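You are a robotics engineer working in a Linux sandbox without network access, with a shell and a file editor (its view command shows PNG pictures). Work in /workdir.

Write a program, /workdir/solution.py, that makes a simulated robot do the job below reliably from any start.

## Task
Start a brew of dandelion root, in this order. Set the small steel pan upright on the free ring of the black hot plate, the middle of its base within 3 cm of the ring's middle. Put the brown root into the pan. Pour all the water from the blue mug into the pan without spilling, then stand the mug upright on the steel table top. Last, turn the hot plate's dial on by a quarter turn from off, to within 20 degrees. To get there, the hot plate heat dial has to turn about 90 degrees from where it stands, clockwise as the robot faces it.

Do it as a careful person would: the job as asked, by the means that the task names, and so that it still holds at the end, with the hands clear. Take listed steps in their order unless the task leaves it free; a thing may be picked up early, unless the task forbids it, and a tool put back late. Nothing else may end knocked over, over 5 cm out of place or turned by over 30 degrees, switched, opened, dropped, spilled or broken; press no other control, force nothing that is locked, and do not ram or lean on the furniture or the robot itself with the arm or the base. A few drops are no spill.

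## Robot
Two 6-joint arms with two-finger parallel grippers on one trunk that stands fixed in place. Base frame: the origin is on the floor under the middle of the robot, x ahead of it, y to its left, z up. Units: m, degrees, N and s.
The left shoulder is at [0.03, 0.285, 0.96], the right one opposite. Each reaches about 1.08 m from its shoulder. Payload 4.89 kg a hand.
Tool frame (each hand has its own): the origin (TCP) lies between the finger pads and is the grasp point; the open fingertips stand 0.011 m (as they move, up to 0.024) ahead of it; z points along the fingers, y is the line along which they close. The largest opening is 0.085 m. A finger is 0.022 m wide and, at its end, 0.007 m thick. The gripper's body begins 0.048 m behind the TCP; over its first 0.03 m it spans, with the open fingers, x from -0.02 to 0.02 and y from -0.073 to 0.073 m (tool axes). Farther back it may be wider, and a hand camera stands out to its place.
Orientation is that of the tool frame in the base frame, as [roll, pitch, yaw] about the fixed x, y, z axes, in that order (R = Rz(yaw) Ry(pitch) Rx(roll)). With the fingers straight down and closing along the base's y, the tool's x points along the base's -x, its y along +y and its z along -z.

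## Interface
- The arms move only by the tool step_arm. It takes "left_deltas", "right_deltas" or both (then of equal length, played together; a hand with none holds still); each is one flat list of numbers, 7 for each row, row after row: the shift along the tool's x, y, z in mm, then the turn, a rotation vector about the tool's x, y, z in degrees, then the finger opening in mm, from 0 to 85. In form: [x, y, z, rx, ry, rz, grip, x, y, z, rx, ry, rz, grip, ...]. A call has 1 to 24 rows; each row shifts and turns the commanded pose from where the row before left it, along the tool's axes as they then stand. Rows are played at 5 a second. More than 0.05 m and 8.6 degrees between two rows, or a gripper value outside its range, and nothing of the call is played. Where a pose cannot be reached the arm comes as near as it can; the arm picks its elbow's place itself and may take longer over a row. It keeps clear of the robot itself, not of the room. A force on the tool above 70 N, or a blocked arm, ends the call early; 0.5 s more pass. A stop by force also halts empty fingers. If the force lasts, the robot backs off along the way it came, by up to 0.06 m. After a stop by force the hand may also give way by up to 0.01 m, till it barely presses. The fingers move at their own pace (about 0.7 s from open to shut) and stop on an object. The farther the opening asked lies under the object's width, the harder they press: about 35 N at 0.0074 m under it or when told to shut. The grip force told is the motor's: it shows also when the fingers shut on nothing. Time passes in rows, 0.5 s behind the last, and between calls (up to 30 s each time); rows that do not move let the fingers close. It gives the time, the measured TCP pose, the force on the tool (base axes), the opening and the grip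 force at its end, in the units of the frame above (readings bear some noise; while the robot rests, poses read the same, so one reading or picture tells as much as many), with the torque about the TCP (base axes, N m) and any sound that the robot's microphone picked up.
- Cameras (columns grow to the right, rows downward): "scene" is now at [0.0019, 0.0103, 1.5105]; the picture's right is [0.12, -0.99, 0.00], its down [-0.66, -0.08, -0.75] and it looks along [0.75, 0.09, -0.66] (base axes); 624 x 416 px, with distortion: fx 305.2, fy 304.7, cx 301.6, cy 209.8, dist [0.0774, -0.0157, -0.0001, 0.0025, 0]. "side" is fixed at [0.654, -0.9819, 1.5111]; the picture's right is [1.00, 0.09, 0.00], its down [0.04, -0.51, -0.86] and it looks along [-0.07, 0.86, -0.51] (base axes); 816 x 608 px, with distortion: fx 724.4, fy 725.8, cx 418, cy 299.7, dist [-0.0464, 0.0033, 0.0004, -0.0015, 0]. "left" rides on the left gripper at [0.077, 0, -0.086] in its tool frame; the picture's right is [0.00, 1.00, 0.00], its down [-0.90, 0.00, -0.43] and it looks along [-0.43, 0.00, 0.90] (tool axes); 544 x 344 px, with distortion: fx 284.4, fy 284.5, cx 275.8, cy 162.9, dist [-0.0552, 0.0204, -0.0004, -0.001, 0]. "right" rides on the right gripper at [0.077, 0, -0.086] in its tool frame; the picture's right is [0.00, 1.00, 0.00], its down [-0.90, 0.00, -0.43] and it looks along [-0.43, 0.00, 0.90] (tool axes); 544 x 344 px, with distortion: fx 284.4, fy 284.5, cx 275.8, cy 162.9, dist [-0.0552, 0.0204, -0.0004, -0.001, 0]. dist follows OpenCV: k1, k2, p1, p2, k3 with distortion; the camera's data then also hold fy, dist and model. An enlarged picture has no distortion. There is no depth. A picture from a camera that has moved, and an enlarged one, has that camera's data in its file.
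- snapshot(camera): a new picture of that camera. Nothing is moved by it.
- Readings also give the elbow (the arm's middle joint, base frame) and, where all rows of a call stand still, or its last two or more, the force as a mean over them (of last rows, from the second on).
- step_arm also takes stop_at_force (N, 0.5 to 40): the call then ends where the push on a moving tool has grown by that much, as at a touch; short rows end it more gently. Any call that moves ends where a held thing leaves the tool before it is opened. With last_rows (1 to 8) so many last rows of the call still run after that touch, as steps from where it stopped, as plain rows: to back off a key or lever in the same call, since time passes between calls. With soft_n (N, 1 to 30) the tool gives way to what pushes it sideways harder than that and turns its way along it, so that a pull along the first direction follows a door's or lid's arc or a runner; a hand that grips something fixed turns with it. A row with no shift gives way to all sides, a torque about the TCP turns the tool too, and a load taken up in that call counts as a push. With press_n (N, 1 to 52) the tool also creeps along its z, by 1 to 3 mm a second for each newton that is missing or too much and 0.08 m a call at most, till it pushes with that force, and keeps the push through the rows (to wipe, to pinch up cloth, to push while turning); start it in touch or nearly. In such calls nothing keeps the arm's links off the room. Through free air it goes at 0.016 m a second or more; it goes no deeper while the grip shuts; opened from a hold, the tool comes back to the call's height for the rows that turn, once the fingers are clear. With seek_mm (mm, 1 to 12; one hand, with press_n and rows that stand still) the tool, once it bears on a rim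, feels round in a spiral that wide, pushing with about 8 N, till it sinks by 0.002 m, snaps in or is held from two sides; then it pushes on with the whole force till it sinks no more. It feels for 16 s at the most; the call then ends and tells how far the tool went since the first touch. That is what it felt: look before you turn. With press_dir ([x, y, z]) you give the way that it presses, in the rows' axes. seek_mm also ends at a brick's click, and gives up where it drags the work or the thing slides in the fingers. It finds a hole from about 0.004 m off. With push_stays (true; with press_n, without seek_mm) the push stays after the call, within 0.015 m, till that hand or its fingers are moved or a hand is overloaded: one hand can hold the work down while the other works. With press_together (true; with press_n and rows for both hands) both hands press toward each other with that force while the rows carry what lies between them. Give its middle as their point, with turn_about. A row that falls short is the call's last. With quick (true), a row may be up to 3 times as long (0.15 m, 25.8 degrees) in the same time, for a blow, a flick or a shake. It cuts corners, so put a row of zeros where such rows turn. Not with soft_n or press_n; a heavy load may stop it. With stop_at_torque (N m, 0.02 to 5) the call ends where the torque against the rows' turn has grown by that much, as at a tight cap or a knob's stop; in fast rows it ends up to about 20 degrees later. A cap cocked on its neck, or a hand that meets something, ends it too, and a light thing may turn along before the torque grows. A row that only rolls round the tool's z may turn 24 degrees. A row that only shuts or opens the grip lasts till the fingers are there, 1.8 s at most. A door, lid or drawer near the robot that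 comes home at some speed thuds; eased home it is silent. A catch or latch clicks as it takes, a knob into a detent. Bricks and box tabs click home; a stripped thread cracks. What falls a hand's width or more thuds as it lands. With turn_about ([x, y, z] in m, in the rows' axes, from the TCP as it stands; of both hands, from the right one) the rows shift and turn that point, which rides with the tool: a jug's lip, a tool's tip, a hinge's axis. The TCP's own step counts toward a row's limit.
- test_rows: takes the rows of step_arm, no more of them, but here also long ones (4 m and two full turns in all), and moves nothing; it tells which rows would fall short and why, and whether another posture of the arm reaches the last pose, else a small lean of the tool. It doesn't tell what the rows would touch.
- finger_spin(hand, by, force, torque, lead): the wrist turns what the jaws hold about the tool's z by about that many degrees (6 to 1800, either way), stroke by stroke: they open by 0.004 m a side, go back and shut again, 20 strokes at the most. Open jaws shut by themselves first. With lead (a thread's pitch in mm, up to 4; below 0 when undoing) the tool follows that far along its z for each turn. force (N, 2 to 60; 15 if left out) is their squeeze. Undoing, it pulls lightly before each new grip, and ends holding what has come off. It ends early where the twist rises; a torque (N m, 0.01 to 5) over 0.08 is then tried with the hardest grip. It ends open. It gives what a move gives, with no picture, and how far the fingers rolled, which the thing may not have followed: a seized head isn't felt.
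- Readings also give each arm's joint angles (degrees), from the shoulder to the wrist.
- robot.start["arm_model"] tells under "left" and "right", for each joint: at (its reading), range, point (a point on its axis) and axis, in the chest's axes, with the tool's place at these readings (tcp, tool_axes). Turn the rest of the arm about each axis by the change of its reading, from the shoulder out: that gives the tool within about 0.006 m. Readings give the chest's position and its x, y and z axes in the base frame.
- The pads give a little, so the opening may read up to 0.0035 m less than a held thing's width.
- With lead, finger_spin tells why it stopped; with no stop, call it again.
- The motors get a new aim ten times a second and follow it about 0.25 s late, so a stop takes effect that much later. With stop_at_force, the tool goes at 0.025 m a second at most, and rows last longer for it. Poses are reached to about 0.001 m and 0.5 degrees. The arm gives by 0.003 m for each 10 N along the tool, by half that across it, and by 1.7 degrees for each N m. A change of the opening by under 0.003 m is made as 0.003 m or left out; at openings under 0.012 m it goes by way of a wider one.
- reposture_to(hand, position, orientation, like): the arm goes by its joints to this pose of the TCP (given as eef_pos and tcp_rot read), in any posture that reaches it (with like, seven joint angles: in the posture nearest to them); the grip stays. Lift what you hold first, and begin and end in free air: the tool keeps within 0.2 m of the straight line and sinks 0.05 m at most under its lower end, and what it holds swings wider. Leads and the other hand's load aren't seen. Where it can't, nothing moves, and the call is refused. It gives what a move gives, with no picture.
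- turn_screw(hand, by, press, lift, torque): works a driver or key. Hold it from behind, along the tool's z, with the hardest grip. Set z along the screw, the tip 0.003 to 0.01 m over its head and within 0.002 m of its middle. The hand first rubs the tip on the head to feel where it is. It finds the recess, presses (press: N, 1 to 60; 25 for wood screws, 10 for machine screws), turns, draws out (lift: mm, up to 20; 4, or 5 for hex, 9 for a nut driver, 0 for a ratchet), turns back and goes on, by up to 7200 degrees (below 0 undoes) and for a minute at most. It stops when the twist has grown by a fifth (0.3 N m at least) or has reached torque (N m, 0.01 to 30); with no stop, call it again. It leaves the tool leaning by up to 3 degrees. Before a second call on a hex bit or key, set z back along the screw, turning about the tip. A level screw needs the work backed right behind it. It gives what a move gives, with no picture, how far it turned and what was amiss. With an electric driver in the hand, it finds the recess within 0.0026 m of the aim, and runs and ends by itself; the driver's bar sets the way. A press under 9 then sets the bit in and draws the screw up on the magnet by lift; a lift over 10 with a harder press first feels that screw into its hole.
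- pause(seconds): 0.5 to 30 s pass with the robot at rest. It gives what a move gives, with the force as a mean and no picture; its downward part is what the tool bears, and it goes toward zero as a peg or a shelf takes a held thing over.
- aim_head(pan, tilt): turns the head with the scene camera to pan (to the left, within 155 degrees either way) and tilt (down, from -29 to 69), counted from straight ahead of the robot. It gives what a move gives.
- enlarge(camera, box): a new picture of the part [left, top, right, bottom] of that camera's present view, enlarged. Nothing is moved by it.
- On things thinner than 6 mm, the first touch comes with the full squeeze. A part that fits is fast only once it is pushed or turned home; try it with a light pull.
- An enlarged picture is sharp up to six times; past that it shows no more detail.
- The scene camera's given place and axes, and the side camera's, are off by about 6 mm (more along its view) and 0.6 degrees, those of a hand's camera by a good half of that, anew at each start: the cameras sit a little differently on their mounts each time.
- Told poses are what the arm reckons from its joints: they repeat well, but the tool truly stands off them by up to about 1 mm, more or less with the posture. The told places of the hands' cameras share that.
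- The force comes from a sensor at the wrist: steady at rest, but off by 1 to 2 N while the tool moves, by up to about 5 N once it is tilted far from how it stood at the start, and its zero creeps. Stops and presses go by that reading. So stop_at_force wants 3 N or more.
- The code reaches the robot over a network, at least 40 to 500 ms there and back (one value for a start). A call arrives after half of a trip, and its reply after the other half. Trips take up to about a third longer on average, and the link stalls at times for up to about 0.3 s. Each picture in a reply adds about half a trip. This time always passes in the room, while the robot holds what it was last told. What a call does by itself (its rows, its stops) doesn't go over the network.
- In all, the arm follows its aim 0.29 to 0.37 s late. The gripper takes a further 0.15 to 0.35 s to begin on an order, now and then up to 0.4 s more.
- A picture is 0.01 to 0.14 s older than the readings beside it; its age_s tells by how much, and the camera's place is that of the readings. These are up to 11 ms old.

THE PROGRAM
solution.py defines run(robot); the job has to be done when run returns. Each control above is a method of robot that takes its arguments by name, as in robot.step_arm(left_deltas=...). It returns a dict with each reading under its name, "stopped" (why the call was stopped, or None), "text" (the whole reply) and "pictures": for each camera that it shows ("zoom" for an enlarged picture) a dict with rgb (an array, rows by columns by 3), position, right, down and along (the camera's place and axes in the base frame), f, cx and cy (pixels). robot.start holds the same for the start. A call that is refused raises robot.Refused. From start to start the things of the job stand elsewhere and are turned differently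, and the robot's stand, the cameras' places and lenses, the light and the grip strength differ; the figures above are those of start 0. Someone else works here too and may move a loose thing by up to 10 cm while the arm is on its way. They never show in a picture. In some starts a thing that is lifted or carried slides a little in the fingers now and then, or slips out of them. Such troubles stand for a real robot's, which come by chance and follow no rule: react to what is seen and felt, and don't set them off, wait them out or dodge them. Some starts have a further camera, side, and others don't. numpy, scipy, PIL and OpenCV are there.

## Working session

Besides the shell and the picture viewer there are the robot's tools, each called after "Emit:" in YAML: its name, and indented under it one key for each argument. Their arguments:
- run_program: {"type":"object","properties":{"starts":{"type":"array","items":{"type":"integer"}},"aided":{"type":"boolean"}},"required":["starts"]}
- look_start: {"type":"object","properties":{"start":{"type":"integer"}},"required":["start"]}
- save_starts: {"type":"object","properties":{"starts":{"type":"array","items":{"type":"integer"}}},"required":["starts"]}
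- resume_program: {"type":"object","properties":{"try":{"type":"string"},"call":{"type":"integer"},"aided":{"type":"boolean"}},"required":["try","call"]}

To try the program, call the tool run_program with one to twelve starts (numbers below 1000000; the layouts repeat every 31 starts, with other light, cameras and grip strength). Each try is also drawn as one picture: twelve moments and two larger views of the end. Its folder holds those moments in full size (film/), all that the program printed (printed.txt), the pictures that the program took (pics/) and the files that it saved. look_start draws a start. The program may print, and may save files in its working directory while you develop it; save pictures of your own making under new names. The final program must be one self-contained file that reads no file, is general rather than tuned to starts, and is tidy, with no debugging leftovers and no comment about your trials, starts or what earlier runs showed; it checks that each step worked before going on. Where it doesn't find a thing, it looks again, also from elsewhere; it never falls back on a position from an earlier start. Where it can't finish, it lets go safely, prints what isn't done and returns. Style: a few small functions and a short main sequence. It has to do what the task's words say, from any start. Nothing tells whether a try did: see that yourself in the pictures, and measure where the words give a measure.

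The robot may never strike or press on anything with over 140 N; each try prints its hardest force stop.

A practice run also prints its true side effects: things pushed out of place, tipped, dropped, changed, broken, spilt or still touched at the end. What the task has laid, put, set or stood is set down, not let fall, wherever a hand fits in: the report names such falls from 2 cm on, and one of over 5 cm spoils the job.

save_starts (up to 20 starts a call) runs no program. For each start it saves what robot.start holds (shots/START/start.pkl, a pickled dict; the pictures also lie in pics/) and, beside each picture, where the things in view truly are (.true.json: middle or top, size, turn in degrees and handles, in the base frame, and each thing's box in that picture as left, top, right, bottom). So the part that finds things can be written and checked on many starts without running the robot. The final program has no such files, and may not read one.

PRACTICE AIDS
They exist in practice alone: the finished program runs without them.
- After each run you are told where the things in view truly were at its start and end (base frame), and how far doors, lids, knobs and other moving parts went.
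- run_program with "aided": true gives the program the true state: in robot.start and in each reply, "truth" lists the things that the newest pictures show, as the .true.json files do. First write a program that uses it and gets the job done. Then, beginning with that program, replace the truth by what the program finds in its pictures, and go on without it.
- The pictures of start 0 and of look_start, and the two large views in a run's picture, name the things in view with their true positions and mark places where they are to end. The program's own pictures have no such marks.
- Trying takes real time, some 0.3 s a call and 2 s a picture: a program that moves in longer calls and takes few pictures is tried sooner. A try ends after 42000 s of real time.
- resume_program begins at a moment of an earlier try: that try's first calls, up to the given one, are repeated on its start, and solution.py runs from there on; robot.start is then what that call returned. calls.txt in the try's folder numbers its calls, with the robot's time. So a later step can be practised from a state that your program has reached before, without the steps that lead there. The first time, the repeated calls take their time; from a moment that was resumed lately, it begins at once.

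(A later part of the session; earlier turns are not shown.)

```bash
cd /workdir && cat dev/build.sh && wc -l dev/p_*.py && cat dev/p_core.py dev/p_plan.py
```

```text
cd /workdir; cat dev/p_core.py dev/p_plan.py dev/p_see.py dev/p_job.py dev/p_debug.py > solution.py; python -m py_compile solution.py; python -m pyflakes solution.py 2>/dev/null
  255 dev/p_core.py
   61 dev/p_debug.py
   42 dev/p_hand0.py
  385 dev/p_job.py
  164 dev/p_plan.py
  276 dev/p_see.py
   23 dev/p_stub.py
 1206 total
from collections import namedtuple
from functools import partial
from itertools import product

import cv2
import numpy as np
from scipy.spatial.transform import Rotation

# ---------------------------------------------------------------- poses (4x4 matrices; m, degrees)


def shift(x=0.0, y=0.0, z=0.0):
    pose = np.eye(4)
    pose[:3, 3] = x, y, z
    return pose


def turn(x=0.0, y=0.0, z=0.0):
    pose = np.eye(4)
    pose[:3, :3] = Rotation.from_rotvec([x, y, z], degrees=True).as_matrix()
    return pose


def inv(pose):
    return np.linalg.inv(pose)


def carry(pose, points):
    """Points given in the frame `pose`, in the frame that `pose` is given in."""
    return np.asarray(points, float) @ pose[:3, :3].T + pose[:3, 3]


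def bearing(vector):
    return np.degrees(np.arctan2(vector[1], vector[0]))


def aim(azimuth=0.0, lean=0.0):
    """Fingers down, leaning ahead by `lean` toward `azimuth`, the hand camera behind them."""
    return turn(z=azimuth) @ turn(y=180 - lean)


def gap(a, b):
    """Distance and angle between two poses."""
    cosine = (np.trace(a[:3, :3].T @ b[:3, :3]) - 1) / 2
    return np.linalg.norm(a[:3, 3] - b[:3, 3]), np.degrees(np.arccos(np.clip(cosine, -1, 1)))


def blend(a, b, parts):
    """The poses at these parts of the way from a to b."""
    parts = np.asarray(parts)[:, None]
    axis = Rotation.from_matrix(a[:3, :3].T @ b[:3, :3]).as_rotvec()
    poses = np.tile(np.eye(4), (len(parts), 1, 1))
    poses[:, :3, :3] = a[:3, :3] @ Rotation.from_rotvec(parts * axis).as_matrix()
    poses[:, :3, 3] = a[:3, 3] + parts * (b[:3, 3] - a[:3, 3])
    return poses


def between(path, step=0.04, twist=8.0):
    """The path after its first pose, filled in so that no step is longer than given."""
    filled = []
    for a, b in zip(path, path[1:]):
        count = int(max(1, *np.ceil(np.divide(gap(a, b), (step, twist)))))
        filled.extend(blend(a, b, np.arange(1, count + 1) / count))
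    return filled


def placed(poses, points):
    """Like carry, for many poses at once."""
    return np.asarray(points, float) @ poses[:, :3, :3].transpose(0, 2, 1) + poses[:, None, :3, 3]


def poses_at(points, turns=(0, 0, 0)):
    poses = np.tile(np.eye(4), (len(points), 1, 1))
    poses[:, :3, 3], poses[:, :3, :3] = points, Rotation.from_rotvec(turns, degrees=True).as_matrix()
    return poses


def nudges(x=0, y=0, z=0, roll=0, pitch=0, yaw=0):
    """Every combination of these shifts and turns, as poses."""
    table = np.stack(np.meshgrid(x, y, z, roll, pitch, yaw), -1).reshape(-1, 6).astype(float)
    return poses_at(table[:, :3], table[:, 3:])


def first(entry):
    return entry[0]


# ---------------------------------------------------------------- the workplace and its things

TABLE_Z, PLATE_Z = 0.9, 0.965
FURNITURE = [  # x, y, z spans from the floor under the ring's middle, x toward the wall
    ((-0.291, 0.31), (-1.5, 0.95), (0.0, TABLE_Z)),        # table and counter
    ((-0.188, 0.15), (-0.145, 0.145), (TABLE_Z, 0.93)),    # hot plate, whose front slopes
    ((-0.18, 0.15), (-0.143, 0.143), (0.93, PLATE_Z)),
    ((-0.21, -0.18), (-0.097, -0.063), (0.92, 0.954)),     # its dial
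    ((-0.122, 0.195), (0.425, 0.875), (TABLE_Z, 1.175)),   # oven
    ((-0.143, -0.12), (0.45, 0.49), (0.975, 1.11)),        # its dials
    ((-0.172, -0.12), (0.53, 0.855), (1.125, 1.15)),       # its handle
    ((0.24, 0.33), (-0.5, 0.4), (1.05, 1.19)),             # sockets
    ((0.31, 0.6), (-2.0, 2.0), (0.0, 3.0)),                # wall
    ((-0.12, 0.17), (-0.7, -0.38), (TABLE_Z, 1.16))]       # kettle
TRUNK = [((-0.11, -0.03), (-0.04, 0.04), (0.8, 1.45)), ((-0.11, 0.06), (-0.08, 0.08), (1.42, 1.6)),  # mast, head
         ((-0.12, 0.18), (-0.56, 0.56), (0.0, 0.8)),                                                  # beam
         ((-0.04, 0.16), (0.32, 0.52), (0.8, 1.03)), ((-0.04, 0.16), (-0.52, -0.32), (0.8, 1.03))]   # shoulders
DIAL = shift(-0.186, -0.08, 0.934) @ turn(y=12.7)  # its foot on the panel, x along its axis into the plate

# A vessel's frame lies in the middle of its base, with x toward its handle. Its parts are balls round handle and spout.
Vessel = namedtuple("Vessel", "name middle wall rim height opening parts")
PAN = Vessel("pan", (0.03, 0, 0.07), 0.065, 0.070, 0.070, 32,
             np.r_[np.linspace((0.085, 0, 0.057, 0.015), (0.206, 0, 0.087, 0.015), 6), [(0, -0.07, 0.06, 0.015)]])
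MUG = Vessel("mug", (0, 0, 0.08), 0.039, 0.043, 0.080, 44,
             np.array([(0.05, 0, 0.06, 0.011), (0.065, 0, 0.052, 0.011), (0.058, 0, 0.03, 0.011)]))
ROOT = namedtuple("Root", "name middle")("root", (0, 0, 0))  # its frame lies in its middle, with x toward the thick end


def block(frame, xs, ys, zs, rounding=0.0):
    """An obstacle: a box in `frame`, widened all round its z by `rounding`."""
    spans = np.array([xs, ys, zs], float)
    return inv(frame @ shift(*spans.mean(1))), np.ptp(spans, axis=1) / 2, rounding


def ball_blocks(frame, balls):
    return [block(frame, (x, x), (y, y), (z - r, z + r), r) for x, y, z, r in balls]


def vessel_blocks(vessel, pose):
    return [block(pose, (0, 0), (0, 0), (0, vessel.height), vessel.rim)] + ball_blocks(pose, vessel.parts)


def circle(radius, z=0.0, count=8):
    angles = np.arange(count) * 2 * np.pi / count
    return np.c_[radius * np.cos(angles), radius * np.sin(angles), np.full(count, z)]


def vessel_balls(vessel, hold):
    """Balls round a vessel, in the frame of the tool that holds it at `hold`."""
    body = np.r_[circle(vessel.rim - 0.01, 0.01), circle(vessel.rim - 0.01, vessel.height - 0.01)]
    balls = np.r_[np.c_[body, np.full(len(body), 0.012)], vessel.parts]
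    return np.c_[carry(inv(hold), balls[:, :3]), balls[:, 3]]


# ---------------------------------------------------------------- reach, room and routes

HEAD, ARM_BASE = np.array([0.0, 0.0, 1.51]), np.array([0.06, 0.42, 0.96])
UPPER_ARM, FOREARM, WRIST_ASIDE, WRIST_LINK, HAND_LENGTH = 0.425, 0.392, 0.134, 0.1, 0.242
JOINT_RANGE = np.array([[-165, -85, 14, -58, 18, -168], [165, 105, 156, 265, 162, 168]])
FINGER = [(0.017, 0.004, 0.011), (0.033, -0.022, 0.011), (0.045, -0.04, 0.011), (0.055, -0.064, 0.014)]
HAND_BALLS = np.array([(0, side * y, z, r) for y, z, r in FINGER for side in (1, -1)] + [  # x, y, z, radius
    (0, 0, -0.045, 0.021), (0, 0, -0.11, 0.04), (0, 0, -0.15, 0.042), (0, 0, -0.195, 0.046), (0, 0, -0.242, 0.06),
    (0.08, 0, -0.098, 0.024), (-0.043, 0, -0.088, 0.021), (-0.043, 0, -0.112, 0.021)])
NO_LOAD = np.zeros((0, 4))


def mirror(side):
    return np.array([1, 1 if side == "left" else -1, 1])


def posture(side, poses):
    """For tool poses: the joint angles with the elbow up (NaN out of reach), and balls round the links."""
    tool_x, tool_z, tcp = (poses[:, :3, k] * mirror(side) for k in (0, 2, 3))
    wrist = tcp - HAND_LENGTH * tool_z - ARM_BASE
    with np.errstate(invalid="ignore"):
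        pan = -np.arctan2(wrist[:, 1], wrist[:, 0]) - np.arcsin(WRIST_ASIDE / np.hypot(*wrist[:, :2].T))
        out, across = np.c_[np.cos(pan), -np.sin(pan), 0 * pan], np.c_[np.sin(pan), np.cos(pan), 0 * pan]
        link = np.cross(tool_z, across)
        link /= np.linalg.norm(link, axis=1, keepdims=True)
        knuckle = wrist - WRIST_LINK * link
        far, high = np.sum(knuckle * out, 1), knuckle[:, 2]
        bend = np.arccos((far ** 2 + high ** 2 - UPPER_ARM ** 2 - FOREARM ** 2) / (2 * UPPER_ARM * FOREARM))
    lift = np.arctan2(far, high) - np.arctan2(FOREARM * np.sin(bend), UPPER_ARM + FOREARM * np.cos(bend))
    pitch = lift + bend + np.arctan2(link[:, 2], np.sum(link * out, 1))
    swing = np.arccos(np.clip(-np.sum(tool_z * across, 1), -1, 1))
    roll = np.arctan2(np.sum(np.cross(link, tool_x) * tool_z, 1), -np.sum(link * tool_x, 1))
    elbow = UPPER_ARM * (out * np.sin(lift)[:, None] + np.outer(np.cos(lift), [0, 0, 1]))
    outer = knuckle + WRIST_ASIDE * across
    spots = [knuckle, elbow - WRIST_ASIDE * across] + [elbow + k * (outer - elbow) for k in np.linspace(0, 1, 6)]
    links = (np.stack(spots, 1) + ARM_BASE) * mirror(side)
    return np.degrees(np.c_[pan, lift, bend, pitch, swing, roll]), links, [.06, .075, .07, .055, .05, .05, .05, .06]


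def arm_blocks(side, pose):
    """An arm at rest, as an obstacle for the other."""
    _, (links,), radii = posture(side, pose[None])
    return ball_blocks(np.eye(4), np.c_[links, np.add(radii, 0.03)][[1, 2, 4, 6]]) + ball_blocks(pose, [(0, 0, -0.12, 0.13)])


def clearance(centres, radii, blocks):
    """For each set of balls, the least room between any of them and any of the blocks."""
    rooms = []
    for into_block, half, rounding in blocks:
        over = np.abs(carry(into_block, centres)) - half
        aside = np.linalg.norm(np.maximum(over[..., :2], 0), axis=-1) - rounding
        rooms.append(np.hypot(np.maximum(aside, 0), np.maximum(over[..., 2], 0)) - radii)
    return np.min(rooms, axis=(0, 2))


def ease_at(side, poses, blocks, load):
    """How well an arm can take these poses in turn: below 0 not at all, at 1 with room to spare."""
    joints, links, link_radii = posture(side, poses)
    if np.isnan(joints).any() or np.abs(np.diff(joints, axis=0, prepend=joints[:1])).max() > 45:
        return np.full(len(poses), -9.0)
    spare = np.minimum(joints - JOINT_RANGE[0], JOINT_RANGE[1] - joints).min(1)
    balls = np.r_[HAND_BALLS, load]
    centres = np.einsum("nij,kj->nki", poses[:, :3, :3], balls[:, :3]) + poses[:, None, :3, 3]
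    room = clearance(np.concatenate([centres, links], 1), np.r_[balls[:, 3], link_radii], blocks)
    return np.minimum(np.minimum(spare / 20, room / 0.03), 1.0)


def ease(side, path, blocks, load=NO_LOAD):
    return ease_at(side, np.array(path[:1] + between(path)), blocks, load).min()


def lifted(pose, by):
    return shift(z=by) @ pose


def ways(side, start, goal, loaded):
    """Paths to choose from: straight, higher, drawn in toward the arm, and untwisting the wrist half way."""
    def outward(pose):
        return bearing(pose[:3, 3] - ARM_BASE * mirror(side))

    def via(pose, height, draw):
        return shift(*carry(turn(z=outward(pose)), (-draw, 0, height - pose[2, 3]))) @ pose

    if not loaded:
        yield [start, goal]
    for rise, draw_start, draw_goal in product((0, 0.04, 0.09, 0.16, 0.26), *[(0, 0.07, 0.16, -0.07)] * 2):
        height = max(start[2, 3], goal[2, 3]) + rise
        a, b = via(start, height, draw_start), via(goal, height, draw_goal)
        yield [start, a, b, goal]
        for end in (a, b) if loaded else (a, aim(0, 20)):
            middle = shift(*(a + b)[:3, 3] / 2)
            middle[:3, :3] = turn(z=outward(middle) + 90 - bearing(end[:3, 1]))[:3, :3] @ end[:3, :3]
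            yield [start, a, middle, b, goal]


def route(side, start, goal, blocks, load=NO_LOAD):
    """The best way from start to goal, as (ease, path). Close to its ends it may be as tight as they are."""
    def length(path):
        return sum(np.dot(gap(a, b), (1, 0.002)) for a, b in zip(path, path[1:]))

    def score(path):
        poses = np.array(path[:1] + between(path, step=0.02))
        eases = ease_at(side, poses, blocks, load)
        gone = np.r_[0, np.cumsum(np.linalg.norm(np.diff(poses[:, :3, 3], axis=0), axis=1))]
        hoped = np.minimum(np.minimum(eases[0] + 8 * gone, eases[-1] + 8 * (gone[-1] - gone)), 1.0)
        least = np.minimum(hoped - 0.15, 0.0)
        return ((eases - least) / (hoped - least)).min() if eases.min() > -1 else -9.0

    best = (-10.0, None)
    for path in sorted(ways(side, start, goal, len(load)), key=length):
        best = max(best, (score(path), path), key=first)
        if best[0] > 0.85:
            break
    return best


# ---------------------------------------------------------------- plans

HANG = 6.5      # a vessel that is pinched by its rim hangs this far off the line of the fingers
HOVER = 0.06    # the hand comes down on a thing from this far above its grasp
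CARRY = 0.08    # a vessel is brought this far above its place, so that it stays clear even if it slides in the fingers
ROOT_SLOPE = 33  # the root is longer than the pan is wide, so it goes in aslant
CAMERA = shift(0.077, 0, -0.086) @ turn(y=-25.4)  # on the tool, z along its view

Plan = namedtuple("Plan", "score grasp hold path")


def pinches(side, vessel, pose, blocks, leans):
    """The rim pinches within reach, as (ease, grasp, hold): the tool in the vessel's frame, standing and hanging."""
    found, blocks = [], blocks + ball_blocks(pose, vessel.parts)
    open_fingers = np.array([(0, sign * (vessel.opening / 2000 + y), z, 0.011)
                             for y, z in ((0.001, 0.004), (0.016, -0.022)) for sign in (1, -1)])
    for azimuth, wall, lean in product(range(0, 360, 12), (1, -1), leans):
        spot = turn(z=azimuth) @ shift(0.00008 * lean, wall * vessel.wall, vessel.height - 0.022 + 0.00022 * abs(lean))
        tool = aim(0, lean) @ shift(z=-0.005)
        grasp, hold = spot @ tool, spot @ turn(x=-wall * HANG) @ tool
        score = ease(side, [pose @ grasp, lifted(pose @ hold, 0.03), lifted(pose @ grasp, HOVER)], blocks, open_fingers)
        if score > 0:
            found.append((score * (1 - abs(lean) / 250 - 0.1 * (lean < 0)), grasp, hold))
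    return found


def with_route(side, options, start_of, blocks, load_of):
    """Of the best few plans, the one that is best when the way to its path's beginning is counted too."""
    best = None
    for plan in sorted(options, key=first, reverse=True)[:20]:
        if plan.score <= 0 or best and best.score >= 0.7 * plan.score:
            break
        score = plan.score * min(1.0, route(side, start_of(plan), plan.path[0], blocks, load_of(plan))[0] / 0.6)
        if score > (best.score if best else 0):
            best = plan._replace(score=score)
    return best


def dial_pose(dial, angle, out=0.016, up=0.0):
    """The hand over the dial with its fingers on the round body, swung clockwise by `angle`."""
    return dial @ turn(x=angle) @ shift(-out, 0, up) @ aim(0, 15) @ shift(z=-0.014)


def plan_carry(side, vessel, pose, places, blocks):
    """Pinch a vessel and stand it at one of these places, turning it no more than need be."""
    options, leans = [], (10, 22, 33, 42, 50) + (() if vessel is MUG else (-33, -45))  # the mug's side has to show
    for (score, grasp, hold), place in product(pinches(side, vessel, pose, blocks, leans), places):
        path = [lifted(place @ hold, CARRY), place @ hold]
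        score = min(score, ease(side, path, blocks))
        twist = abs(grasp[1, 3]) / vessel.wall  # the handle's weight would turn the vessel in the fingers
        options.append(Plan(score * (1 - gap(pose, place)[1] / 900 - twist / 6), grasp, hold, path))
    return with_route(side, options, lambda plan: lifted(pose @ plan.hold, 0.03), blocks,
                      lambda plan: vessel_balls(vessel, plan.hold))


def ring_places(plate):
    """The pan on the ring with its handle out of the way of the later steps."""
    return [plate @ shift(z=PLATE_Z) @ turn(z=a) for a in (-120, -90, -60, 45, 70, 95)]


def table_places(plate):
    """The mug on the stretch of table that the pan has left free."""
    return [plate @ shift(-0.17, 0.28, TABLE_Z) @ turn(z=a) for a in range(0, 360, 20)]


def root_pose(pan, azimuth, aside):
    """The root aslant in the pan, its x toward the lower end."""
    return pan @ turn(z=azimuth) @ shift(-0.002, aside, 0.047) @ turn(y=ROOT_SLOPE)


def plan_root(side, root, pan, blocks):
    """Grasp the root across its thicker half and lay it off the pan's middle, to leave room for the water."""
    wall = [block(pan @ shift(*spot), (0, 0), (0, 0), (0, PAN.height), 0.006) for spot in circle(0.068, count=24)]
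    grasps = []
    for along, facing, lean, tilt in product((0.015, 0.025, 0.035), (0, 180), (-20, -10, 0, 10, 20), (0, 8, -8, 15, -15)):
        tips = 0.0015 + 0.011 * abs(np.sin(np.radians(lean))) + 0.014 * abs(np.sin(np.radians(tilt)))
        grasp = shift(along, 0, tips - 0.007) @ turn(x=tilt) @ aim(facing, lean) @ shift(z=-0.024)
        score = ease(side, [root @ grasp, root @ grasp @ shift(z=-HOVER)], blocks + vessel_blocks(PAN, pan))
        if score > 0:
            liking = min(score, 0.3) - abs(tilt) / 120 - abs(lean) / 200
            grasps += [(liking - flip / 1200, grasp, turn(z=flip) @ turn(x=-tilt) @ grasp) for flip in (0, 180)]
    options = []
    for (liking, grasp, hold), azimuth, aside in product(sorted(grasps, key=first)[::-1], range(0, 360, 30), (0.008, -0.008)):
        laid = root_pose(pan, azimuth, aside) @ hold
        path = [lifted(laid, 0.085), laid]
        room = ease(side, path, blocks + wall + ball_blocks(pan, PAN.parts[:-1]))
        if room > 0:
            options.append(Plan(0.4 + liking + min(room, 0.4) - gap(root @ grasp, laid)[1] / 1500, grasp, hold, path))
        if len(options) > 120:
            break
    return with_route(side, options, lambda plan: lifted(root @ plan.grasp, 0.03), blocks + vessel_blocks(PAN, pan),
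                      lambda plan: root_balls(plan.hold))


def root_balls(hold):
    return np.c_[carry(inv(hold), np.linspace((-0.06, 0, 0), (0.06, 0, 0), 5)), np.full(5, 0.008)]


def pour_pose(tilt):
    """The mug in the pan's frame, x toward its lip: tilted with the lip as low over the pan as the mug's foot allows."""
    rise = 0.02 + MUG.height * max(0.0, np.cos(np.radians(tilt)))
    return shift(-0.009, 0, PAN.height + rise) @ turn(y=tilt) @ shift(-MUG.rim, 0, -MUG.height)


STROKE = 24  # the water runs in the last so many poses of a pour: in one brisk go, as a slow stream dribbles
POUR = np.array([lifted(pour_pose(0), 0.03), *map(pour_pose, [0, 15, *np.linspace(30, 115, STROKE + 1)])])


def pours(side, hold, pan, blocks):
    """The paths that tip a mug, held so, over a part of its rim that is far from the fingers, as (score, path)."""
    found = []
    for aside, azimuth in product((25, -25, 40, -40, 55, -55), range(0, 360, 10)):
        path = pan @ turn(z=azimuth) @ POUR @ turn(z=180 + aside - bearing(hold[:3, 3])) @ hold
        score = ease_at(side, path, blocks, NO_LOAD).min()
        if score > 0:
            found.append((score * (1 - abs(aside) / 200), list(path)))
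    return found


def best_pours(found, hold, start, most_turn):
    """Of these, the best few that keep the handle out of the stream and turn the hand little from where it starts."""
    return sorted([(score * (1 - gap(start, path[0])[1] / most_turn), path) for score, path in found
                   if (path[-1] @ inv(hold))[2, 0] > -0.38], key=first, reverse=True)[:6]


def plan_pour(side, mug, pan, blocks):
    """Pinch the mug so that it can be brought over the pan and tipped."""
    around, known, options = blocks + vessel_blocks(PAN, pan), {}, []
    for score, grasp, hold in pinches(side, MUG, mug, around, (28, 38, 48)):
        kind = tuple(hold[2].round(3))  # the same all round the rim
        if kind not in known:
            known[kind] = pours(side, hold, pan, around)
        options += [Plan(min(score, pour_score), grasp, hold, path)
                    for pour_score, path in best_pours(known[kind], hold, mug @ hold, 900)]
    return with_route(side, options, lambda plan: lifted(mug @ plan.hold, 0.03), around,
                      lambda plan: vessel_balls(MUG, plan.hold))


def plan_stand(side, start, hold, places, blocks):
    """The place where the hand best stands the mug that it holds."""
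    def liking(place):
        return ease(side, [place @ hold, lifted(place @ hold, CARRY)], blocks) - gap(start, place @ hold)[1] / 600

    return max(places, key=liking)


def parked(side, aside=0):
    sign = mirror(side)[1]
    return turn(z=-sign * abs(aside) / 2) @ shift(0.3, sign * 0.7, 1.32) @ aim(sign * 30)


def viewpoints(side, start, spot, distance, blocks, facing):
    """The poses from which the hand camera has a free view of a spot; first those near, and looking along `facing`."""
    sight = np.c_[carry(CAMERA, np.linspace((0, 0, 0.1), (0, 0, distance - 0.1), 4)), np.full(4, 0.015)]
    options = []
    for azimuth, slant in product(range(0, 360, 15), (-25, -10, 10, 25, 35, 45, 55, 65)):
        camera = shift(*spot) @ aim(azimuth, slant) @ shift(z=-distance)
        pose, askew = camera @ inv(CAMERA), np.degrees(np.arccos(np.clip(camera[:3, 2] @ facing, -1, 1)))
        score = ease(side, [pose], blocks, sight)
        if score > 0.4 and askew < 56:
            options.append((score - askew / 90 - (25 - min(slant, 25)) / 200 - gap(start, pose)[1] / 600, pose))
    return [pose for _, pose in sorted(options, key=first, reverse=True)]
```

```bash
cd /workdir && cat dev/p_see.py
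```

```text
# ---------------------------------------------------------------- seeing: models of the things are matched to pictures


def blur(image, sigma):
    return cv2.GaussianBlur(image, (0, 0), sigma)


class View:
    """A picture, as the features by which things are told: edges, darkness, blue and brown."""

    def __init__(self, picture, opening=None):
        self.picture, self.eye = picture, np.array(picture["position"])
        self.axes = np.array([picture["right"], picture["down"], picture["along"]])
        logs = np.log(blur(picture["rgb"].astype("f4"), 0.7) + 25)
        red, green, blue = logs.transpose(2, 0, 1)
        self.dark, self.blue = -logs.mean(2), blue - np.maximum(red, green)
        self.brown = np.minimum(blur(green - blue, 0.8), 3 * blur(red - green, 0.8))
        self.seen = np.pad(np.ones(np.subtract(red.shape, 4), "f4"), 2)
        for sign in (1, -1) if opening is not None else ():
            self.hide_finger(sign, opening / 2)
        down, right = np.gradient(logs, axis=(0, 1))
        slope = np.mean((right + 1j * down) ** 2, axis=2)  # squared, so that light-to-dark counts like dark-to-light
        size = np.sqrt(np.abs(slope))
        edges = slope / (size + 1e-6) / (blur(size, 4) + 0.015)
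        self.edges = blur(edges.real, 1.0) + 1j * blur(edges.imag, 1.0)

    def hide_finger(self, sign, aside):
        tool = np.eye(4)
        tool[:3] = np.c_[-self.axes[1], self.axes[0], self.axes[2], self.eye]
        tip = 0.026 - 7 * aside ** 2
        pad = [(x, aside + y, z) for x in (-0.012, 0.012) for y in (-0.001, 0.008) for z in (tip, tip - 0.04)]
        links = [(x, y, z) for x in (-0.014, 0.014) for y, z in (
            (aside, tip - 0.04), (aside + 0.024, tip - 0.034), (0.07, -0.06), (0.0, -0.062))]
        for corners in (pad, links):
            pixels = self.pixels(carry(tool @ inv(CAMERA), np.multiply(corners, (1, sign, 1))))
            cv2.fillConvexPoly(self.seen, cv2.convexHull(np.c_[pixels.real, pixels.imag].astype("i4")), 0)

    def scale(self, points):
        """Pixels to the metre at these points."""
        return self.picture["f"] / np.maximum((points - self.eye) @ self.axes[2], 0.01)

    def pixels(self, points):
        """Where points show, as column + 1j * row."""
        camera, local = self.picture, (points - self.eye) @ self.axes.T
        x, y = (np.clip(local[..., k] / np.maximum(local[..., 2], 1e-3), -1.5, 1.5) for k in (0, 1))
        (k1, k2, p1, p2, k3), r2 = camera.get("dist", [0] * 5), x * x + y * y
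        bulge = 1 + r2 * (k1 + r2 * (k2 + r2 * k3)) + 2 * (p1 * y + p2 * x)
        return (camera["cx"] + camera["f"] * (x * bulge + p2 * r2)
                + 1j * (camera["cy"] + camera.get("fy", camera["f"]) * (y * bulge + p1 * r2)))

    def at(self, image, pixels):
        return image[np.clip(pixels.imag + 0.5, 0, image.shape[0] - 1).astype(int),
                     np.clip(pixels.real + 0.5, 0, image.shape[1] - 1).astype(int)]

    def spots(self, height, step):
        """The points at this height that show at every so many pixels."""
        rows, columns = np.mgrid[0:self.seen.shape[0]:step, 0:self.seen.shape[1]:step].reshape(2, -1)
        camera = self.picture
        rays = np.c_[columns - camera["cx"], rows - camera["cy"], np.full(len(rows), camera["f"])] @ self.axes
        rays = rays[rays[:, 2] < -0.25 * camera["f"]]
        return self.eye + rays * (height - self.eye[2]) / rays[:, 2:]

    def mean(self, values, pixels):
        """The mean over what isn't hidden, scaled down where much is."""
        seen = self.at(self.seen, pixels)
        return (values * seen).sum(-1) / np.maximum(seen.sum(-1), 0.6 * seen.shape[-1])

    def outline(self, poses, *lines):
        """For each pose, how well the picture's edges follow these lines of a model."""
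        traces = [self.pixels(placed(poses, line)) for line in lines]
        middles = np.hstack([(trace[:, 1:] + trace[:, :-1]) / 2 for trace in traces])
        courses = np.hstack([np.diff(trace) for trace in traces]) + 1e-9
        return self.mean(np.minimum(-(self.at(self.edges, middles) * courses.conj() / courses).real, 1.5), middles)

    def rod(self, feature, poses, line, radii, cap):
        """For each pose, by how much a rod along this line stands out in a feature from what lies on both sides of it."""
        points = placed(poses, line)
        trace = self.pixels(points)
        course, half = np.gradient(trace, axis=1) + 1e-9, radii * self.scale(points)
        across = 1j * course / np.abs(course)
        inside = np.mean([self.at(feature, trace + across * half * k) for k in (-0.6, 0, 0.6)], 0)
        left, right = (self.at(feature, trace + across * (1.15 * half + 2.5) * k) for k in (-1, 1))
        return self.mean(np.clip((inside - np.maximum(left, right)) / cap, -1, 1), trace)


def peaks(score, poses, count, apart=0.012):
    """The best few of these poses that aren't next to a better one."""
    scores = np.concatenate([[]] + [score(poses[k:k + 5000]) for k in range(0, len(poses), 5000)])
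    while count and len(poses):
        best, count = poses[scores.argmax()], count - 1
        yield best
        far = np.linalg.norm(poses[:, :3, 3] - best[:3, 3], axis=1) > apart
        poses, scores = poses[far], scores[far]


def refine(score, pose, **reach):
    """The best pose within this reach of the given one, as (score, pose)."""
    for part in (1, 0.25, 0.08):
        poses = pose @ nudges(**{way: np.linspace(-far, far, 9) * part for way, far in reach.items()})
        scores = score(poses)
        pose = poses[scores.argmax()]
    return scores.max(), pose


def best_above(least, fits):
    score, pose = max(fits, key=first, default=(0, None))
    NOTE('fit', score)
    return pose if score > least else None


def best_heading(score, pose):
    return next(peaks(score, pose @ nudges(yaw=np.arange(0, 360, 2)), 1))


def hoop(radius, z, count=32):
    return circle(radius, z, count)[[*range(count), 0]]


PLATE_TOP = [np.linspace((*a, PLATE_Z), (*b, PLATE_Z), 17) for a, b in (
    ((-0.176, -0.14), (0.143, -0.14)), ((0.143, -0.14), (0.143, 0.14)),
    ((0.143, 0.14), (-0.176, 0.14)), ((-0.176, 0.14), (-0.176, -0.14)))]


def find_plate(view):
    """The hot plate's frame, by the two circles of its ring and the outline of its top."""
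    def ring(poses):
        return view.outline(poses, hoop(0.104, PLATE_Z), hoop(0.044, PLATE_Z, 16))

    def whole(poses):
        return np.sqrt(np.maximum(ring(poses), 0) * np.maximum(view.outline(poses, *PLATE_TOP), 0))

    spots = view.spots(PLATE_Z, 2) * (1, 1, 0)
    spots = spots[np.linalg.norm(spots, axis=1) < 1.3]
    found = [refine(whole, best_heading(whole, refine(ring, pose, x=0.006, y=0.006)[1]), x=0.003, y=0.003, yaw=3)
             for pose in peaks(ring, poses_at(spots), 5)]
    return best_above(0.8, found)


def sides(line, half_widths):
    return [line + np.outer(half_widths, (0, sign, 0)) for sign in (1, -1)]


RIMS = {"pan": hoop(0.0695, 0.07), "mug": hoop(0.0425, 0.078)}
PAN_HANDLE = np.linspace((0.075, 0, 0.055), (0.2, 0, 0.086), 16), np.interp(range(16), (4, 12), (0.0105, 0.015))
ROOT_BENDS = (-1.1, 0, 1.1)
MUG_HANDLE = carry(shift(0.05, 0, 0.045) @ turn(x=90), circle(0.022, count=16)[[4, 3, 2, 1, 0, 15]]), np.full(6, 0.0075)


def find_vessel(view, vessel, spots, guess):
    """A vessel that stands on one of these spots, by its rim and its handle."""
    def rim(poses):
        return view.outline(poses, RIMS[vessel.name])

    def handle(poses):
        if vessel is MUG:
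            return 0.4 * view.outline(poses, *sides(*MUG_HANDLE)) + view.rod(view.blue, poses, *MUG_HANDLE, 0.25)
        return 0.6 * (view.outline(poses, *sides(*PAN_HANDLE)) + view.rod(view.dark, poses, *PAN_HANDLE, 0.35).clip(0))

    fits = [refine(rim, pose, x=0.005, y=0.005) for pose in peaks(rim, poses_at(spots), 8)]
    for rim_score, pose in sorted(fits, key=first, reverse=True):
        pose = best_heading(handle, pose)
        handle_score = handle(pose[None])[0]
        skin = view.at(view.blue, view.pixels(carry(pose, np.r_[circle(MUG.wall, 0.04, 16), MUG_HANDLE[0]])))
        is_blue = np.sort(skin)[-5:].mean() > np.median(view.blue) + 0.14
        if rim_score > 0.7: NOTE(vessel.name, rim_score, handle_score, np.sort(skin)[-5:].mean() - np.median(view.blue))
        if rim_score < (0.72 if handle_score > 0.8 else 0.85) or vessel is MUG and not is_blue:
            continue
        if handle_score > 0.33 or vessel is MUG and guess is None:
            return pose
        if vessel is PAN and guess is not None and gap(pose, guess)[0] < 0.02:  # a black handle over the black plate
            return shift(*(pose - guess)[:3, 3]) @ guess
    return None


def root_likeness(view, poses, bend=0.0):
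    along = np.linspace(-0.063, 0.063, 15)
    line, radii = np.c_[along, bend * (along - 0.015) ** 2, 0 * along], 0.005 + 0.043 * along
    brown = view.rod(view.brown, poses, line[6:], radii[6:], 0.25)
    shape = view.outline(poses, *sides(line, radii)) + view.rod(view.dark, poses, line, radii, 0.5)
    return np.sqrt(np.maximum(brown, 0) * np.maximum(shape, 0))


def find_root(view, poses, least):
    """The root near one of these poses: a tapered, slightly bent rod that is darker and browner than its ground."""
    return best_above(least, [refine(partial(root_likeness, view, bend=bend), pose @ turn(z=flip), x=0.024, y=0.004, yaw=8)
                              for pose in peaks(partial(root_likeness, view), poses, 3, 0.04)
                              for bend in ROOT_BENDS for flip in (0, 180)])


def find_root_in_pan(view, pan):
    lies = product(range(0, 360, 6), np.arange(-0.03, 0.031, 0.003))
    return find_root(view, np.array([root_pose(pan, *lie) for lie in lies]), 0.3)


def footholds(view, plate, height):
    """The places on the table and on the hot plate above which something at this height would show."""
    found = []
    for level in (TABLE_Z, PLATE_Z):
        spots = view.spots(level + height, 2) - (0, 0, height)
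        x, y, _ = carry(inv(plate), spots).T
        on_plate, in_oven = (abs(x + 0.0165) < 0.16) & (abs(y) < 0.14), (x > -0.125) & (y > 0.425)
        found.append(spots[(abs(x) < 0.288) & (y > -0.25) & (y < 0.9) & ~in_oven & (on_plate == (level == PLATE_Z))])
    return np.concatenate(found)


def find(view, thing, plate, guess=None):
    """The pose of a thing on the table or the hot plate, or None. A close look at a guess has to be surer."""
    if thing is not ROOT:
        return find_vessel(view, thing, footholds(view, plate, thing.height), guess)
    spots = footholds(view, plate, 0.007) + (0, 0, 0.007)
    browner = view.at(view.brown - blur(view.brown, 8), view.pixels(spots))
    poses = poses_at(spots[np.argsort(browner)[-400:]])[:, None] @ nudges(yaw=np.arange(0, 360, 10))
    return find_root(view, poses.reshape(-1, 4, 4), 0.5 if guess is None else 0.62)


def silhouette(view, vessel, pose):
    """The lines of a vessel that show from the camera: its rim, the near side of its foot and its two flanks."""
    x, y, _ = carry(inv(pose), view.eye)
    angles = np.arctan2(y, x) + np.arccos(min(vessel.wall / np.hypot(x, y), 1)) * np.linspace(-1, 1, 13)
    foot = np.c_[vessel.wall * np.cos(angles), vessel.wall * np.sin(angles), np.full(13, 0.003)]
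    flanks = [np.linspace(end, end + (0, 0, vessel.height - 0.01), 9) for end in foot[[0, -1]]]
    return [RIMS[vessel.name], foot * (0.97, 0.97, 1)] + flanks


def refit(view, thing, pose, **reach):
    """The pose of a thing that is expected within this reach of the given one, or None."""
    if thing is ROOT:
        return best_above(0.35, [refine(partial(root_likeness, view, bend=bend), pose, **reach) for bend in ROOT_BENDS])
    lines = silhouette(view, thing, pose)
    return best_above(0.4, [refine(lambda poses: view.outline(poses, *lines), pose, **reach)])


def facing(point, poses):
    """These poses of a round thing, each turned about its own z to have x toward a point."""
    return poses @ nudges(yaw=bearing(np.einsum("nij,ni->jn", poses[:, :3, :3], point - poses[:, :3, 3])))


def find_held_mug(view, mug, tool):
    """The mug in the fingers, where it may have slid and turned from this pose: by its outline and its blue side."""
    rim, foot, *flanks = silhouette(view, MUG, facing(view.eye, mug[None])[0])
    blue, grip = np.clip(view.blue - np.median(view.blue[view.seen == 0]), 0, 0.2) / 0.2, tool @ shift(z=0.01)

    def blueness(poses, out):
        border = [foot - (0, 0, out), foot + (0, 0, 0.07 + out), np.concatenate(flanks) * (1 + np.array([out, out, 0]) / MUG.wall)]
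        pixels = view.pixels(placed(poses, np.concatenate(border)))
        return view.mean(view.at(blue, pixels), pixels)

    def likeness(poses):
        poses = facing(view.eye, poses)
        contrast = np.mean([blueness(poses, -out) - blueness(poses, out) for out in (0.002, 0.006, 0.015)], 0)
        return contrast + 0.5 * view.outline(poses, rim, foot, *flanks)

    random, middle, spread = np.random.default_rng(0), np.zeros(6), np.diag(np.square([0.008, 0.001, 0.012, 8, 14, 6]))
    for _ in range(14):
        slides = random.multivariate_normal(middle, spread, 1200)
        poses = grip @ poses_at(slides[:, :3], slides[:, 3:]) @ inv(grip) @ mug
        scores = likeness(poses)
        best = slides[np.argsort(scores)[-60:]]
        middle, spread = best.mean(0), 1.4 * np.cov(best.T)
    seen = poses[scores.argmax()]
    return best_above(0.6, [(scores.max(), seen @ turn(z=-bearing((inv(mug) @ seen)[:3, 0])))])


def find_dial(view, plate):
    """The dial, turned about its x as its bar stands, or None."""
    face = carry(shift(-0.014) @ turn(y=90), hoop(0.0155, 0))
    bar = sides(np.linspace((-0.023, 0, -0.014), (-0.023, 0, 0.014), 17), np.full(17, 0.0038))

    def likeness(poses):
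        return (view.outline(poses, face) + view.outline(poses, *bar)) / 2

    shifts = np.arange(-0.012, 0.0121, 0.0008)
    poses = plate @ DIAL @ nudges(y=shifts, z=shifts, roll=np.arange(-40, 140, 5))
    return best_above(0.45, [refine(likeness, pose, y=0.001, z=0.001, roll=6) for pose in peaks(likeness, poses, 3, 0.002)])
```

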